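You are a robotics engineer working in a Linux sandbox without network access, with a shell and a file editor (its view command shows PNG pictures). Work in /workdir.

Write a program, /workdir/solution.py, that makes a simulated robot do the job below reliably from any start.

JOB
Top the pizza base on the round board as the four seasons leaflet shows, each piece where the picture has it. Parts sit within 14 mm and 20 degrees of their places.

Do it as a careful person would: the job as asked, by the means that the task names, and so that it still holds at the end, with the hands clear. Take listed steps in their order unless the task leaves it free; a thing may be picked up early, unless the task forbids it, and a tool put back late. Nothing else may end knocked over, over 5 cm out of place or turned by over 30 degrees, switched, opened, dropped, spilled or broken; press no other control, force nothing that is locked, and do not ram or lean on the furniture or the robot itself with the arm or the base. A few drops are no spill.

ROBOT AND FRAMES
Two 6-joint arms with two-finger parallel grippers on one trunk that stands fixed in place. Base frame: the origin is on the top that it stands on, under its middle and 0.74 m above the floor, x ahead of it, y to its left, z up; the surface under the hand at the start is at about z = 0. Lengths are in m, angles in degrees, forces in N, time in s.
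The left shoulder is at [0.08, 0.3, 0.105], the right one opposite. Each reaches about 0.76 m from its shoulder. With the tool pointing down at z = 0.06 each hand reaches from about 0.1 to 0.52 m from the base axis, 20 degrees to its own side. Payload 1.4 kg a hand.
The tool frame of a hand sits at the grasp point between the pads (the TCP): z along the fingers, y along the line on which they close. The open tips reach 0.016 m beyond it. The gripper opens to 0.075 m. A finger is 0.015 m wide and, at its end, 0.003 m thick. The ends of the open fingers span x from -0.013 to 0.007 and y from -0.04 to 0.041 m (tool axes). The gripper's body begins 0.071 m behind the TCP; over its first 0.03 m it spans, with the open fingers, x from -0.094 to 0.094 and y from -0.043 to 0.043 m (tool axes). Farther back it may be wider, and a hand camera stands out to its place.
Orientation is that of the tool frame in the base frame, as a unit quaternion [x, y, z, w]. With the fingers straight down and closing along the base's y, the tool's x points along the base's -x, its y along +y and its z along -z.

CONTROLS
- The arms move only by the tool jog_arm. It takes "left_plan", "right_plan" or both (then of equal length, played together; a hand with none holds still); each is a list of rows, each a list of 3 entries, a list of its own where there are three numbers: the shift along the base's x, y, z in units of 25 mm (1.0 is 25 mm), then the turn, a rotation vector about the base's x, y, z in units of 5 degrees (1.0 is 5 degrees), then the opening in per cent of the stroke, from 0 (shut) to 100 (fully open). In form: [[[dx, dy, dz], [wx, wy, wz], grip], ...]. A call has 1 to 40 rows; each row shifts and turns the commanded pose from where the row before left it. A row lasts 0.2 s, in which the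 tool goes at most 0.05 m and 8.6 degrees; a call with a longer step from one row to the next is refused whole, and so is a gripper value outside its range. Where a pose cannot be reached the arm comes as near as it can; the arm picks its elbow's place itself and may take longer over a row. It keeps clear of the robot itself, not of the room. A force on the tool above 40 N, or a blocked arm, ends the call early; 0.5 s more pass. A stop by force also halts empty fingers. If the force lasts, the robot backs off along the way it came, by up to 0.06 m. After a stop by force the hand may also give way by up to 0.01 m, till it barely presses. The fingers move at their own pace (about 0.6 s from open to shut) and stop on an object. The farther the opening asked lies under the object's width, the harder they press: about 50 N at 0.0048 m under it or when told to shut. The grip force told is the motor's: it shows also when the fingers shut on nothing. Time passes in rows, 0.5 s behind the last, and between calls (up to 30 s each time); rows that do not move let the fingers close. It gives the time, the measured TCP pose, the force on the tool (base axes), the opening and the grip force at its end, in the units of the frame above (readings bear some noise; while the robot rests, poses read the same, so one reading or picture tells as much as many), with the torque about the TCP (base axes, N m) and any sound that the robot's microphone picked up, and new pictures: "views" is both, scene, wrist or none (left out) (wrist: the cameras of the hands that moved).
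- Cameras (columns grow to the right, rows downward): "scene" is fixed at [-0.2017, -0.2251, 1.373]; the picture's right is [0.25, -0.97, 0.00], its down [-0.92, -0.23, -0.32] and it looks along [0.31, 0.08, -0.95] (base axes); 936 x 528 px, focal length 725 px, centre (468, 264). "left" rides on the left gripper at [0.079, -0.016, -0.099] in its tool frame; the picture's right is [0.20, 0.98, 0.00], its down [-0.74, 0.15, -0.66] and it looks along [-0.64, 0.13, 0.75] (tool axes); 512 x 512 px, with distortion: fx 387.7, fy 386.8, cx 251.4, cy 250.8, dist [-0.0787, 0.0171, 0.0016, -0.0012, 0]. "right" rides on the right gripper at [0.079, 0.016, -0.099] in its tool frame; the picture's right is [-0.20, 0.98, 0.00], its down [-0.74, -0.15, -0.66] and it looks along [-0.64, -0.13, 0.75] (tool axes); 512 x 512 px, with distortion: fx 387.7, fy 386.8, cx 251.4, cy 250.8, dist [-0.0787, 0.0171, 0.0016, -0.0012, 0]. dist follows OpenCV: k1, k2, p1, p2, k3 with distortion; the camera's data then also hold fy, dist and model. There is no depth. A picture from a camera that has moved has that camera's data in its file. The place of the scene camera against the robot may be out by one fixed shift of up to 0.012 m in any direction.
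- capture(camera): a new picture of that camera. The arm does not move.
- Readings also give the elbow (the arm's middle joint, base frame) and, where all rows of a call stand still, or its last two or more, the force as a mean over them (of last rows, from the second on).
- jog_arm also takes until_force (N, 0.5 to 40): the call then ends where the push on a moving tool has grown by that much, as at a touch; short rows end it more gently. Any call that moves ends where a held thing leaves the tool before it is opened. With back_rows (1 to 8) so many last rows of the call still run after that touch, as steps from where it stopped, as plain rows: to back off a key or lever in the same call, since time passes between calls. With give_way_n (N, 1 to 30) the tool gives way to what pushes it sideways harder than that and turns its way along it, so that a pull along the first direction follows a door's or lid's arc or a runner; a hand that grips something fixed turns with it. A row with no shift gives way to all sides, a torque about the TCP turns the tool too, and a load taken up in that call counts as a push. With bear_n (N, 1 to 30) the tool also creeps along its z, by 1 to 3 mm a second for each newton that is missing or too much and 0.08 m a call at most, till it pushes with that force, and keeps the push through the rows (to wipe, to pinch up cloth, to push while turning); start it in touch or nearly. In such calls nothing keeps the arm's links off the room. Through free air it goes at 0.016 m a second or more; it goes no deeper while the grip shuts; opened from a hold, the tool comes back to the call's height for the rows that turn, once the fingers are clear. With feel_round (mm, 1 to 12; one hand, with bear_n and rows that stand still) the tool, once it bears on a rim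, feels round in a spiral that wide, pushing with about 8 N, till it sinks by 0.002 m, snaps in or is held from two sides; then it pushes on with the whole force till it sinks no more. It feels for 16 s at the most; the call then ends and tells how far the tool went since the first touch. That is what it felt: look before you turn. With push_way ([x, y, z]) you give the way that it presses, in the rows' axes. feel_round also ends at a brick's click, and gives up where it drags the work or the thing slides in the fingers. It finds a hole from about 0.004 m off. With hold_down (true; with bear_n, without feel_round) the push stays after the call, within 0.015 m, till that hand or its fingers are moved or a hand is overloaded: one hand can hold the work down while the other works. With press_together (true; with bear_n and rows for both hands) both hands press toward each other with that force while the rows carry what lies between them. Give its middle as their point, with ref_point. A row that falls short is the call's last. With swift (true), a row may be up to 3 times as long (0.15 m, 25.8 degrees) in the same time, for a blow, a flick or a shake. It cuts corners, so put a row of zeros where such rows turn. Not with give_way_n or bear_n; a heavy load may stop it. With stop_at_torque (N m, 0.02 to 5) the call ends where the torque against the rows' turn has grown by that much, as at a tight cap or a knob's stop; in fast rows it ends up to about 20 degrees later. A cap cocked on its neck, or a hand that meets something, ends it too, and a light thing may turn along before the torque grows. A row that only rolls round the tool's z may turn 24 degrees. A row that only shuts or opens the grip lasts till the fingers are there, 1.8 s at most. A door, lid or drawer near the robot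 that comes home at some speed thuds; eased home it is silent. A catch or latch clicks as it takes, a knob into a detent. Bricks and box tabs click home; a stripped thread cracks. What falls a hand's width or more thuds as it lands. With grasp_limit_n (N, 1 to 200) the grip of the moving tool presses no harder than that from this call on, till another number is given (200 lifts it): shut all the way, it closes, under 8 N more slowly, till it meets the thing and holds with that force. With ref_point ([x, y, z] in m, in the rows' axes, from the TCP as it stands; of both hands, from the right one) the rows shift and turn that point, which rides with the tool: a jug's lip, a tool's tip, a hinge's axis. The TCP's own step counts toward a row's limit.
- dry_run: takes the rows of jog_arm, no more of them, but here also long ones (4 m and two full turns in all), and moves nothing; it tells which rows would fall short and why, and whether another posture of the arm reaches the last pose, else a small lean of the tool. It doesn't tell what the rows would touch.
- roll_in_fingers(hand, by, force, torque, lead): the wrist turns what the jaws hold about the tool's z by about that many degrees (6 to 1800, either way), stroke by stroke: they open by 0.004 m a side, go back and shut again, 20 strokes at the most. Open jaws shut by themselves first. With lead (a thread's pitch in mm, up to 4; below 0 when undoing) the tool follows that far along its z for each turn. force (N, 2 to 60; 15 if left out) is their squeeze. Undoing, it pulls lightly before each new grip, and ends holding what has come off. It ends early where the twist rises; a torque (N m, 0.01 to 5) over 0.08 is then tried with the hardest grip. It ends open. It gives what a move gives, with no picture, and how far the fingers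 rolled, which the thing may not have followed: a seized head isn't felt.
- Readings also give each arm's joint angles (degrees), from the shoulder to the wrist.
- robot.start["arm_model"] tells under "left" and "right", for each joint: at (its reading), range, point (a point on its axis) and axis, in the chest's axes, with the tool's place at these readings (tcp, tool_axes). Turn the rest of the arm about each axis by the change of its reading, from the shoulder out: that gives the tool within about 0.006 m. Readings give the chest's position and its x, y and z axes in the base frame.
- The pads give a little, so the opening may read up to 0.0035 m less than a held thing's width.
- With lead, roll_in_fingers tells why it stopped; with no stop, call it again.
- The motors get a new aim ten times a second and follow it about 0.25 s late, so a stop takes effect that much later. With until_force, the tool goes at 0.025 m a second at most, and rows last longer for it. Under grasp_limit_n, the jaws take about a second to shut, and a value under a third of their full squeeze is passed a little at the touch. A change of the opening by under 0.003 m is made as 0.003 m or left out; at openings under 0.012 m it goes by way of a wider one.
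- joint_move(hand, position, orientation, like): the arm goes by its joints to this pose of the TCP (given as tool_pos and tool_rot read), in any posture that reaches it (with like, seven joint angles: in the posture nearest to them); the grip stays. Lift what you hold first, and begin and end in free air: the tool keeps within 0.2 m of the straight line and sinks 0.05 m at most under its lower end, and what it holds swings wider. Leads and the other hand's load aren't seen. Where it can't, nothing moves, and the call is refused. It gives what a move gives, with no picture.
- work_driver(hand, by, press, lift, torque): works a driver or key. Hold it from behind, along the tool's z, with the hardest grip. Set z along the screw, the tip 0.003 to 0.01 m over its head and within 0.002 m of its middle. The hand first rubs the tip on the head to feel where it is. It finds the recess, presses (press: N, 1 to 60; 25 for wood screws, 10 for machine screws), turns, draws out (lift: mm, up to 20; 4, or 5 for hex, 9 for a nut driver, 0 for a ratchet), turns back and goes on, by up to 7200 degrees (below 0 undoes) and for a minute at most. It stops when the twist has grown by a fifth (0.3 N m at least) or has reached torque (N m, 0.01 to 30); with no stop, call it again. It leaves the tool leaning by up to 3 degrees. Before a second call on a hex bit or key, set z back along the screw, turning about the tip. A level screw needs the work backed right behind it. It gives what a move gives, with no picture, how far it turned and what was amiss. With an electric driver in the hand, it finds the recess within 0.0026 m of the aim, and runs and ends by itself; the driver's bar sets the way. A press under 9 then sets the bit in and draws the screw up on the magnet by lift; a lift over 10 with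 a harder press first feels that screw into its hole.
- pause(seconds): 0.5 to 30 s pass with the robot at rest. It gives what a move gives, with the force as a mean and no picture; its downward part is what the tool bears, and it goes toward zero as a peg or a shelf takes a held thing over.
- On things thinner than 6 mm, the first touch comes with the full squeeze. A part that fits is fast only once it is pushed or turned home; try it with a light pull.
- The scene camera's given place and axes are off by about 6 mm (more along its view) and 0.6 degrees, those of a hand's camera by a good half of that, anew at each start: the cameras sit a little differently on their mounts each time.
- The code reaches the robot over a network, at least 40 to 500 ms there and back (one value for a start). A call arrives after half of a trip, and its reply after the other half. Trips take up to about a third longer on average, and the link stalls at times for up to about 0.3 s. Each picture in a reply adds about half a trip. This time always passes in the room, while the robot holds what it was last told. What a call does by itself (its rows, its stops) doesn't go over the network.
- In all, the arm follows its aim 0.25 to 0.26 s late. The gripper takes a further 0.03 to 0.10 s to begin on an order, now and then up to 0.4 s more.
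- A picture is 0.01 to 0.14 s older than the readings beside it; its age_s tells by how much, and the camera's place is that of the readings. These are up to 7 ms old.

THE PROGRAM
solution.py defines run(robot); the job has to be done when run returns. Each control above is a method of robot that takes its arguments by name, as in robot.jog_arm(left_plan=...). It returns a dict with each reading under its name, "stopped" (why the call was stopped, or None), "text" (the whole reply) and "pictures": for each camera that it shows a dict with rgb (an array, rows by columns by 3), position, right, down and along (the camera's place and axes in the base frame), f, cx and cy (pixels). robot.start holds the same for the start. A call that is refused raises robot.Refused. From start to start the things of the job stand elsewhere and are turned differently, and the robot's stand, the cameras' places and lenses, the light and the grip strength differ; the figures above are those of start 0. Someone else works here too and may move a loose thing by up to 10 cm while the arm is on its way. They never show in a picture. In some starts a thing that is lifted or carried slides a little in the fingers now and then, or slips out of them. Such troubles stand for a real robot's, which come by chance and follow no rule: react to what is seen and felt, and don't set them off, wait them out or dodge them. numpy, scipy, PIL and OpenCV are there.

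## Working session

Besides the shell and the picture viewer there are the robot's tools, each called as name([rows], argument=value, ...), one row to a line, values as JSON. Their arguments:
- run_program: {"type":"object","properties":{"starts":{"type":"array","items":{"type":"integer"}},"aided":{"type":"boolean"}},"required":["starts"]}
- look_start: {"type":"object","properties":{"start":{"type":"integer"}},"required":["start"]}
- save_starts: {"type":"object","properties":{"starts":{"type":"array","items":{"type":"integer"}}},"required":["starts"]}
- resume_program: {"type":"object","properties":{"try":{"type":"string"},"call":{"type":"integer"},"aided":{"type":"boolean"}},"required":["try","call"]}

Start 0 reads:
t: 0.0
left_tool_pos: [0.3972, 0.2975, 0.1326]
left_tool_rot: [-0.003, 1.0, -0.003, -0.001]
left_force: [0.3, 0.2, 0.8]
left_torque: [-0.02, -0.02, -0.02]
left_finger_gap: 0.0751
left_gripper_force: 0.1
left_joint angles: [0.2, 24.9, 0.0, 72.3, 82.9, 89.7, 0.5]
left_elbow: [0.1911, 0.299, 0.3439]
right_tool_pos: [0.3984, -0.2976, 0.131]
right_tool_rot: [0.0, 1.0, 0.003, 0.002]
right_force: [0.1, 0.1, 0.0]
right_torque: [-0.02, -0.03, -0.02]
right_finger_gap: 0.0751
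right_gripper_force: 0.0
right_joint angles: [0.2, 24.9, 0.0, 72.8, 82.2, 89.7, 0.3]
right_elbow: [0.191, -0.2989, 0.3452]
chest position: [0.0, 0.0, 0.1049]
chest axes: [[1.0, 0.0, 0.0], [0.0, 1.0, 0.0], [0.0, 0.0, 1.0]]
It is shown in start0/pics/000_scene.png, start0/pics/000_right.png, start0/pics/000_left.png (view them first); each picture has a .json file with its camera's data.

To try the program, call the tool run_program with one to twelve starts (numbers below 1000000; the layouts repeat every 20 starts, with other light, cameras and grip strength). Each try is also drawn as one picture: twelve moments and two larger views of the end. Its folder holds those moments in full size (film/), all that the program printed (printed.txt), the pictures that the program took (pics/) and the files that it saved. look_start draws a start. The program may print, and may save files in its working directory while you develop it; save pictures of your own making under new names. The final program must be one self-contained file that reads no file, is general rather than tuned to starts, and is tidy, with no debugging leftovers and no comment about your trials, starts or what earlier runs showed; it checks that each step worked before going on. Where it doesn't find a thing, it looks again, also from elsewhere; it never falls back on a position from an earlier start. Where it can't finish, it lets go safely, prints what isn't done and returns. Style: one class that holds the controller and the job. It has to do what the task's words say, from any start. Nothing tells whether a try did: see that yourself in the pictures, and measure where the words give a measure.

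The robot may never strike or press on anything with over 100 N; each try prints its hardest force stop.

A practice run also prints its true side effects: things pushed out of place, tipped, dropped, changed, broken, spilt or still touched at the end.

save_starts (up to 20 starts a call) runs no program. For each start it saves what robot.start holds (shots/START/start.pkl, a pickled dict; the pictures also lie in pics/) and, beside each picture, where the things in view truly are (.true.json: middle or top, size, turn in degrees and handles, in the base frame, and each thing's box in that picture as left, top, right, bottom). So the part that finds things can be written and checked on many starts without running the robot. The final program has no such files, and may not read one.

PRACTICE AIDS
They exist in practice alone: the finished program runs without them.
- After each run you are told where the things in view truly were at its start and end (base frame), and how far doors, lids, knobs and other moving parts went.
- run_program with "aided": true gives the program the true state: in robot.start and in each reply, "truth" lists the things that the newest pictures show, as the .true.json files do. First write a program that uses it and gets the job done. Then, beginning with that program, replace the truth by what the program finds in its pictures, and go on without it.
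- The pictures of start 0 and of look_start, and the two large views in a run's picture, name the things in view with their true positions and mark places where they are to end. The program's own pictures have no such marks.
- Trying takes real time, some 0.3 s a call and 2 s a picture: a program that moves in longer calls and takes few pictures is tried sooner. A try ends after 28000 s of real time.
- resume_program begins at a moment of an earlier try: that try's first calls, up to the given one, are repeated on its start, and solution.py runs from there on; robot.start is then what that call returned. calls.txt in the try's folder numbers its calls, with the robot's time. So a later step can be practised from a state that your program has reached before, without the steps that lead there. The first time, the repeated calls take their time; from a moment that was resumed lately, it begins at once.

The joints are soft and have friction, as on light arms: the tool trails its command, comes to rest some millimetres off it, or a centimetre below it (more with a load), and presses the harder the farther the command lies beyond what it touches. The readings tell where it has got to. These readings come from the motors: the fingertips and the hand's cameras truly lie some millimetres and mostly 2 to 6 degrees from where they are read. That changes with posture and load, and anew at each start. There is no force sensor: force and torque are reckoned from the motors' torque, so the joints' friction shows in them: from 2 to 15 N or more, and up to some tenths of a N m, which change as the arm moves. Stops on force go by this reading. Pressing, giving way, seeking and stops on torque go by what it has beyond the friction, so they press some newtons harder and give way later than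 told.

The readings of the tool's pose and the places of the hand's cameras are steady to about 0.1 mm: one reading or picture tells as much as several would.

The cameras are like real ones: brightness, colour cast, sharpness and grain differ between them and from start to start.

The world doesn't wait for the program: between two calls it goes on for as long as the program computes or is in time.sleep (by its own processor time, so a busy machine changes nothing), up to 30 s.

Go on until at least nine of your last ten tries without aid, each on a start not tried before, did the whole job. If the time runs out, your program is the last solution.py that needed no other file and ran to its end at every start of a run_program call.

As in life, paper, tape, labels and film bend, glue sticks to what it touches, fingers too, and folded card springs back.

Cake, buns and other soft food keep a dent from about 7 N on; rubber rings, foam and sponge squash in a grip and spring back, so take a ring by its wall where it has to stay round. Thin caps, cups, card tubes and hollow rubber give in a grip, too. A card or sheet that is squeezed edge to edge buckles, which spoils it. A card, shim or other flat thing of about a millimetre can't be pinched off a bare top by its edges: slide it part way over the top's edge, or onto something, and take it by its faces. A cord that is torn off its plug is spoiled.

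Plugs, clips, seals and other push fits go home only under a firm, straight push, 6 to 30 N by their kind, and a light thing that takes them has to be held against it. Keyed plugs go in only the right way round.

```bash
cd /workdir; ls -laR . | head -50; cat start0/pics/*.json; nproc; free -g; python3 -V
```

```text
.:
total 16
drwxr-xr-x  4 agent agent 4096 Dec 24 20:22 .
drwxr-xr-x 22 root  root  4096 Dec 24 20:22 ..
drwxr-xr-x  2 agent agent 4096 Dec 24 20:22 pics
drwxr-xr-x  3 agent agent 4096 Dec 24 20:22 start0

./pics:
total 8
drwxr-xr-x 2 agent agent 4096 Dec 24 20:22 .
drwxr-xr-x 4 agent agent 4096 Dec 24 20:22 ..

./start0:
total 12
drwxr-xr-x 3 agent agent 4096 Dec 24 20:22 .
drwxr-xr-x 4 agent agent 4096 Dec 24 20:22 ..
drwxr-xr-x 2 agent agent 4096 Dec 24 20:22 pics

./start0/pics:
total 1320
drwxr-xr-x 2 agent agent   4096 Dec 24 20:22 .
drwxr-xr-x 3 agent agent   4096 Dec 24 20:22 ..
-rw-r--r-- 1 agent agent    277 Jan  1  1970 000_left.json
-rw-r--r-- 1 agent agent 313052 Jan  1  1970 000_left.png
-rw-r--r-- 1 agent agent    279 Jan  1  1970 000_right.json
-rw-r--r-- 1 agent agent 378873 Jan  1  1970 000_right.png
-rw-r--r-- 1 agent agent    197 Jan  1  1970 000_scene.json
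-rw-r--r-- 1 agent agent 632069 Jan  1  1970 000_scene.png
{"position": [0.3185, 0.2813, 0.2335], "right": [-0.2069, 0.9784, -0.0031], "down": [0.7402, 0.1586, 0.6534], "along": [0.6397, 0.1328, -0.757], "f": 387.7, "cx": 251.4, "cy": 250.8, "fy": 386.8, "dist": [-0.0787, 0.0171, 0.0016, -0.0012, 0], "model": "radial", "age_s": 0.026}{"position": [0.3198, -0.2809, 0.2304], "right": [0.2042, 0.9789, 0.0066], "down": [0.7371, -0.1582, 0.6571], "along": [0.6443, -0.1292, -0.7538], "f": 387.7, "cx": 251.4, "cy": 250.8, "fy": 386.8, "dist": [-0.0787, 0.0171, 0.0016, -0.0012, 0], "model": "radial", "age_s": 0.035}{"position": [-0.2017, -0.2251, 1.373], "right": [0.2462, -0.9692, 0.0], "down": [-0.917, -0.233, -0.3238], "along": [0.3139, 0.0797, -0.9461], "f": 725.3, "cx": 468.0, "cy": 264.0, "age_s": 0.044}2
               total        used        free      shared  buff/cache   available
Mem:               3           0           3           0           0           3
Swap:              0           0           0
Python 3.13.15
```

View /workdir/start0/pics/000_scene.png

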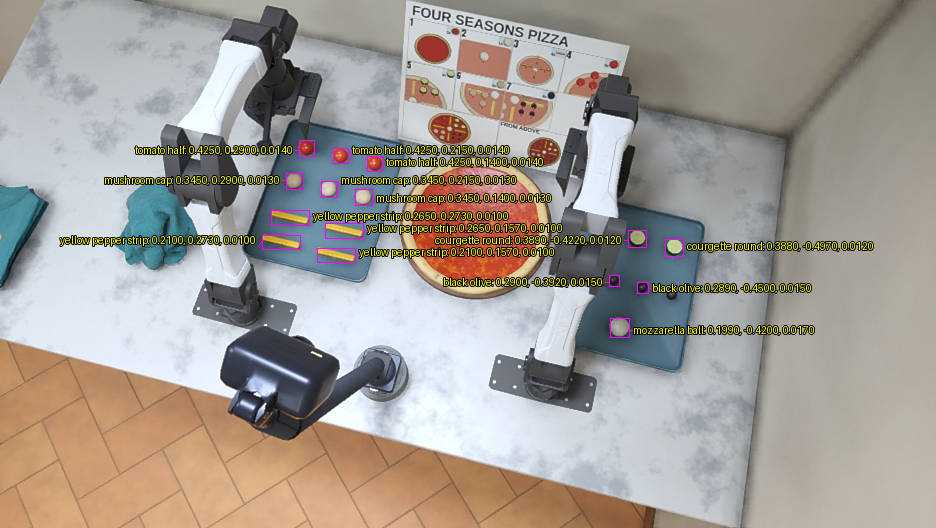

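View /workdir/start0/pics/000_right.png

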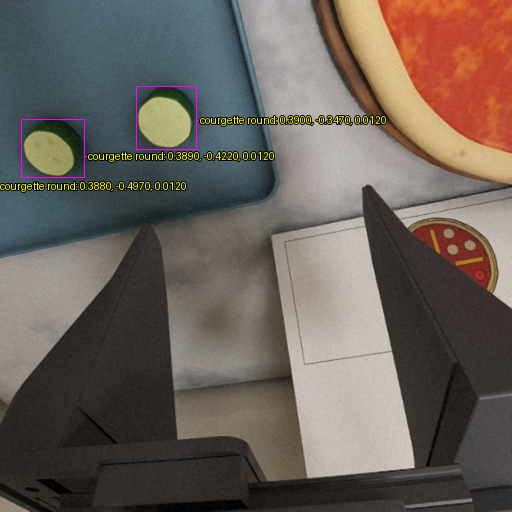

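View /workdir/start0/pics/000_left.png

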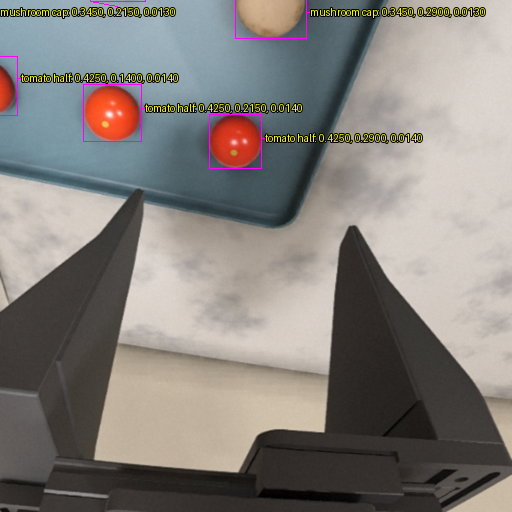

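save_starts(starts=[0,1,2,3,4,5,6,7,8,9,10,11,12,13,14,15,16,17,18,19])

```text
shots/0: start.pkl, pics/000_scene.true.json, pics/000_right.true.json, pics/000_left.true.json
shots/1: start.pkl, pics/000_scene.true.json, pics/000_right.true.json, pics/000_left.true.json
shots/2: start.pkl, pics/000_scene.true.json, pics/000_right.true.json, pics/000_left.true.json
shots/3: start.pkl, pics/000_scene.true.json, pics/000_right.true.json, pics/000_left.true.json
shots/4: start.pkl, pics/000_scene.true.json, pics/000_right.true.json, pics/000_left.true.json
shots/5: start.pkl, pics/000_scene.true.json, pics/000_right.true.json, pics/000_left.true.json
shots/6: start.pkl, pics/000_scene.true.json, pics/000_right.true.json, pics/000_left.true.json
shots/7: start.pkl, pics/000_scene.true.json, pics/000_right.true.json, pics/000_left.true.json
shots/8: start.pkl, pics/000_scene.true.json, pics/000_right.true.json, pics/000_left.true.json
shots/9: start.pkl, pics/000_scene.true.json, pics/000_right.true.json, pics/000_left.true.json
shots/10: start.pkl, pics/000_scene.true.json, pics/000_right.true.json, pics/000_left.true.json
shots/11: start.pkl, pics/000_scene.true.json, pics/000_right.true.json, pics/000_left.true.json
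shots/12: start.pkl, pics/000_scene.true.json, pics/000_right.true.json, pics/000_left.true.json
shots/13: start.pkl, pics/000_scene.true.json, pics/000_right.true.json, pics/000_left.true.json
shots/14: start.pkl, pics/000_scene.true.json, pics/000_right.true.json, pics/000_left.true.json
shots/15: start.pkl, pics/000_scene.true.json, pics/000_right.true.json, pics/000_left.true.json
shots/16: start.pkl, pics/000_scene.true.json, pics/000_right.true.json, pics/000_left.true.json
shots/17: start.pkl, pics/000_scene.true.json, pics/000_right.true.json, pics/000_left.true.json
shots/18: start.pkl, pics/000_scene.true.json, pics/000_right.true.json, pics/000_left.true.json
shots/19: start.pkl, pics/000_scene.true.json, pics/000_right.true.json, pics/000_left.true.json
```

```bash
cd /workdir; ls -R shots | head -40; cat shots/0/pics/*scene*.true.json; python3 -c "
import pickle
d=pickle.load(open('shots/0/start.pkl','rb'))
for k,v in d.items():
    if k!='pictures': print(k,':',v)
print(d['pictures']['left'].keys())
"
```

```text
shots:
0
1
10
11
12
13
14
15
16
17
18
19
2
3
4
5
6
7
8
9

shots/0:
pics
start.pkl

shots/0/pics:
000_left.json
000_left.png
000_left.true.json
000_right.json
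000_right.png
000_right.true.json
000_scene.json
000_scene.png
000_scene.true.json

shots/1:
pics
start.pkl
{"time_s": 0.0, "things": [{"name": "mozzarella ball", "centre": [0.199, -0.42, 0.017], "size": [0.036, 0.036, 0.025], "yaw": -91.0, "tilt": 0, "foot_top_z": [0.004, 0.029], "box": [610, 318, 629, 337]}, {"name": "yellow pepper strip", "centre": [0.21, 0.273, 0.01], "size": [0.078, 0.013, 0.012], "yaw": -90.0, "tilt": 0, "foot_top_z": [0.004, 0.016], "box": [262, 235, 300, 249]}, {"name": "yellow pepper strip", "centre": [0.21, 0.157, 0.01], "size": [0.078, 0.013, 0.012], "yaw": -90.0, "tilt": 0, "foot_top_z": [0.004, 0.016], "box": [317, 248, 355, 262]}, {"name": "yellow pepper strip", "centre": [0.265, 0.273, 0.01], "size": [0.078, 0.013, 0.012], "yaw": -90.0, "tilt": 0, "foot_top_z": [0.004, 0.016], "box": [271, 210, 309, 225]}, {"name": "yellow pepper strip", "centre": [0.265, 0.157, 0.01], "size": [0.078, 0.013, 0.012], "yaw": -90.0, "tilt": 0, "foot_top_z": [0.004, 0.016], "box": [325, 223, 363, 238]}, {"name": "tomato half", "centre": [0.425, 0.29, 0.014], "size": [0.032, 0.032, 0.02], "yaw": -90.0, "tilt": 0, "foot_top_z": [0.004, 0.024], "box": [299, 140, 314, 156]}, {"name": "tomato half", "centre": [0.425, 0.215, 0.014], "size": [0.032, 0.032, 0.02], "yaw": -90.0, "tilt": 0, "foot_top_z": [0.004, 0.024], "box": [333, 148, 348, 163]}, {"name": "tomato half", "centre": [0.425, 0.14, 0.014], "size": [0.032, 0.032, 0.02], "yaw": -90.0, "tilt": 0, "foot_top_z": [0.004, 0.024], "box": [367, 156, 382, 171]}, {"name": "courgette round", "centre": [0.39, -0.347, 0.012], "size": [0.032, 0.032, 0.015], "yaw": -91.0, "tilt": 0, "foot_top_z": [0.004, 0.019]}, {"name": "courgette round", "centre": [0.389, -0.422, 0.012], "size": [0.032, 0.032, 0.015], "yaw": -91.0, "tilt":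 0, "foot_top_z": [0.004, 0.019], "box": [628, 230, 646, 247]}, {"name": "courgette round", "centre": [0.388, -0.497, 0.012], "size": [0.032, 0.032, 0.015], "yaw": -91.0, "tilt": 0, "foot_top_z": [0.004, 0.019], "box": [665, 239, 683, 256]}, {"name": "mushroom cap", "centre": [0.345, 0.29, 0.013], "size": [0.034, 0.034, 0.018], "yaw": -90.0, "tilt": 0, "foot_top_z": [0.004, 0.022], "box": [286, 173, 303, 189]}, {"name": "mushroom cap", "centre": [0.345, 0.215, 0.013], "size": [0.034, 0.034, 0.018], "yaw": -90.0, "tilt": 0, "foot_top_z": [0.004, 0.022], "box": [321, 181, 337, 197]}, {"name": "mushroom cap", "centre": [0.345, 0.14, 0.013], "size": [0.034, 0.034, 0.018], "yaw": -90.0, "tilt": 0, "foot_top_z": [0.004, 0.022], "box": [355, 189, 372, 205]}, {"name": "black olive", "centre": [0.29, -0.392, 0.015], "size": [0.021, 0.021, 0.021], "yaw": -91.0, "tilt": 0, "foot_top_z": [0.004, 0.025], "box": [609, 275, 619, 286]}, {"name": "black olive", "centre": [0.289, -0.45, 0.015], "size": [0.021, 0.021, 0.021], "yaw": -91.0, "tilt": 0, "foot_top_z": [0.004, 0.025], "box": [637, 282, 648, 293]}]}stopped : None
text : t: 0.0
left_tool_pos: [0.3972, 0.2975, 0.1326]
left_tool_rot: [-0.003, 1.0, -0.003, -0.001]
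left_force: [0.3, 0.2, 0.8]
left_torque: [-0.02, -0.02, -0.02]
left_finger_gap: 0.0751
left_gripper_force: 0.1
left_joint angles: [0.2, 24.9, 0.0, 72.3, 82.9, 89.7, 0.5]
left_elbow: [0.1911, 0.299, 0.3439]
right_tool_pos: [0.3984, -0.2976, 0.131]
right_tool_rot: [0.0, 1.0, 0.003, 0.002]
right_force: [0.1, 0.1, 0.0]
right_torque: [-0.02, -0.03, -0.02]
right_finger_gap: 0.0751
right_gripper_force: 0.0
right_joint angles: [0.2, 24.9, 0.0, 72.8, 82.2, 89.7, 0.3]
right_elbow: [0.191, -0.2989, 0.3452]
chest position: [0.0, 0.0, 0.1049]
chest axes: [[1.0, 0.0, 0.0], [0.0, 1.0, 0.0], [0.0, 0.0, 1.0]]
t : 0.0
left_tool_pos : [0.3972, 0.2975, 0.1326]
left_tool_rot : [-0.003, 1.0, -0.003, -0.001]
left_force : [0.3, 0.2, 0.8]
left_torque : [-0.02, -0.02, -0.02]
left_finger_gap : 0.0751
left_gripper_force : 0.1
left_joint angles : [0.2, 24.9, 0.0, 72.3, 82.9, 89.7, 0.5]
left_elbow : [0.1911, 0.299, 0.3439]
right_tool_pos : [0.3984, -0.2976, 0.131]
right_tool_rot : [0.0, 1.0, 0.003, 0.002]
right_force : [0.1, 0.1, 0.0]
right_torque : [-0.02, -0.03, -0.02]
right_finger_gap : 0.0751
right_gripper_force : 0.0
right_joint angles : [0.2, 24.9, 0.0, 72.8, 82.2, 89.7, 0.3]
right_elbow : [0.191, -0.2989, 0.3452]
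chest position : [0.0, 0.0, 0.1049]
chest axes : [[1.0, 0.0, 0.0], [0.0, 1.0, 0.0], [0.0, 0.0, 1.0]]
arm_model : {'left': {'at': [0.24, 24.93, 0.0, 72.35, 82.85, 89.72, 0.53], 'range': [[-148.0, 173.0], [-88.0, 118.0], [0.0, 0.0], [2.0, 175.0], [-88.0, 88.0], [2.0, 178.0], [-118.0, 118.0]], 'point': [[0.06, 0.3, -0.0409], [0.08, 0.2999, 0.0], [0.08, 0.2999, 0.0], [0.1913, 0.2994, 0.2394], [0.4419, 0.2984, 0.2679], [0.4812, 0.2982, 0.1938], [0.4417, 0.2982, 0.1586]], 'axis': [[0.0, 0.0, -1.0], [0.0042, 1.0, 0.0], [0.0, 0.0, 0.0], [0.0042, 1.0, 0.0], [0.0042, 1.0, 0.0], [1.0, -0.0042, -0.0023], [0.0024, 0.0049, 1.0]], 'slides': [False, False, False, False, False, False, False], 'tcp': [0.3973, 0.2974, 0.0277], 'tool_axes': [[-1.0, -0.005, 0.0024], [-0.005, 1.0, -0.0049], [-0.0024, -0.0049, -1.0]]}, 'right': {'at': [0.25, 24.87, 0.0, 72.76, 82.19, 89.69, 0.28], 'range': [[-148.0, 173.0], [-88.0, 118.0], [0.0, 0.0], [2.0, 175.0], [-88.0, 88.0], [2.0, 178.0], [-118.0, 118.0]], 'point': [[0.06, -0.3, -0.0409], [0.08, -0.2999, 0.0], [0.08, -0.2999, 0.0], [0.191, -0.2994, 0.2395], [0.4418, -0.2983, 0.2665], [0.4816, -0.2982, 0.1926], [0.4422, -0.2981, 0.1572]], 'axis': [[0.0, 0.0, 1.0], [-0.0043, 1.0, 0.0], [0.0, 0.0, 0.0], [-0.0043, 1.0, 0.0], [-0.0043, 1.0, 0.0], [-1.0, -0.0043, -0.0032], [0.0032, 0.0054, -1.0]], 'slides': [False, False, False, False, False, False, False], 'tcp': [0.3986, -0.2974, 0.026], 'tool_axes': [[-1.0, 0.0006, -0.0032], [0.0006, 1.0, 0.0054], [0.0032, 0.0054, -1.0]]}}
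dict_keys(['position', 'right', 'down', 'along', 'f', 'cx', 'cy', 'fy', 'dist', 'model', 'age_s', 'rgb'])
```

```bash
cd /workdir; mkdir -p tmp; python3 -c "
from PIL import Image
for k in range(0,20,4):
    M=Image.new('RGB',(936*2,528*2))
    for i in range(4):
        M.paste(Image.open(f'shots/{k+i}/pics/000_scene.png'),((i%2)*936,(i//2)*528))
    M.save(f'tmp/m{k}.png')
im=Image.open('shots/0/pics/000_scene.png').crop((390,0,650,200)).resize((1300,1000),Image.LANCZOS); im.save('tmp/leaf0.png')
"
```

```text
(no output)
```

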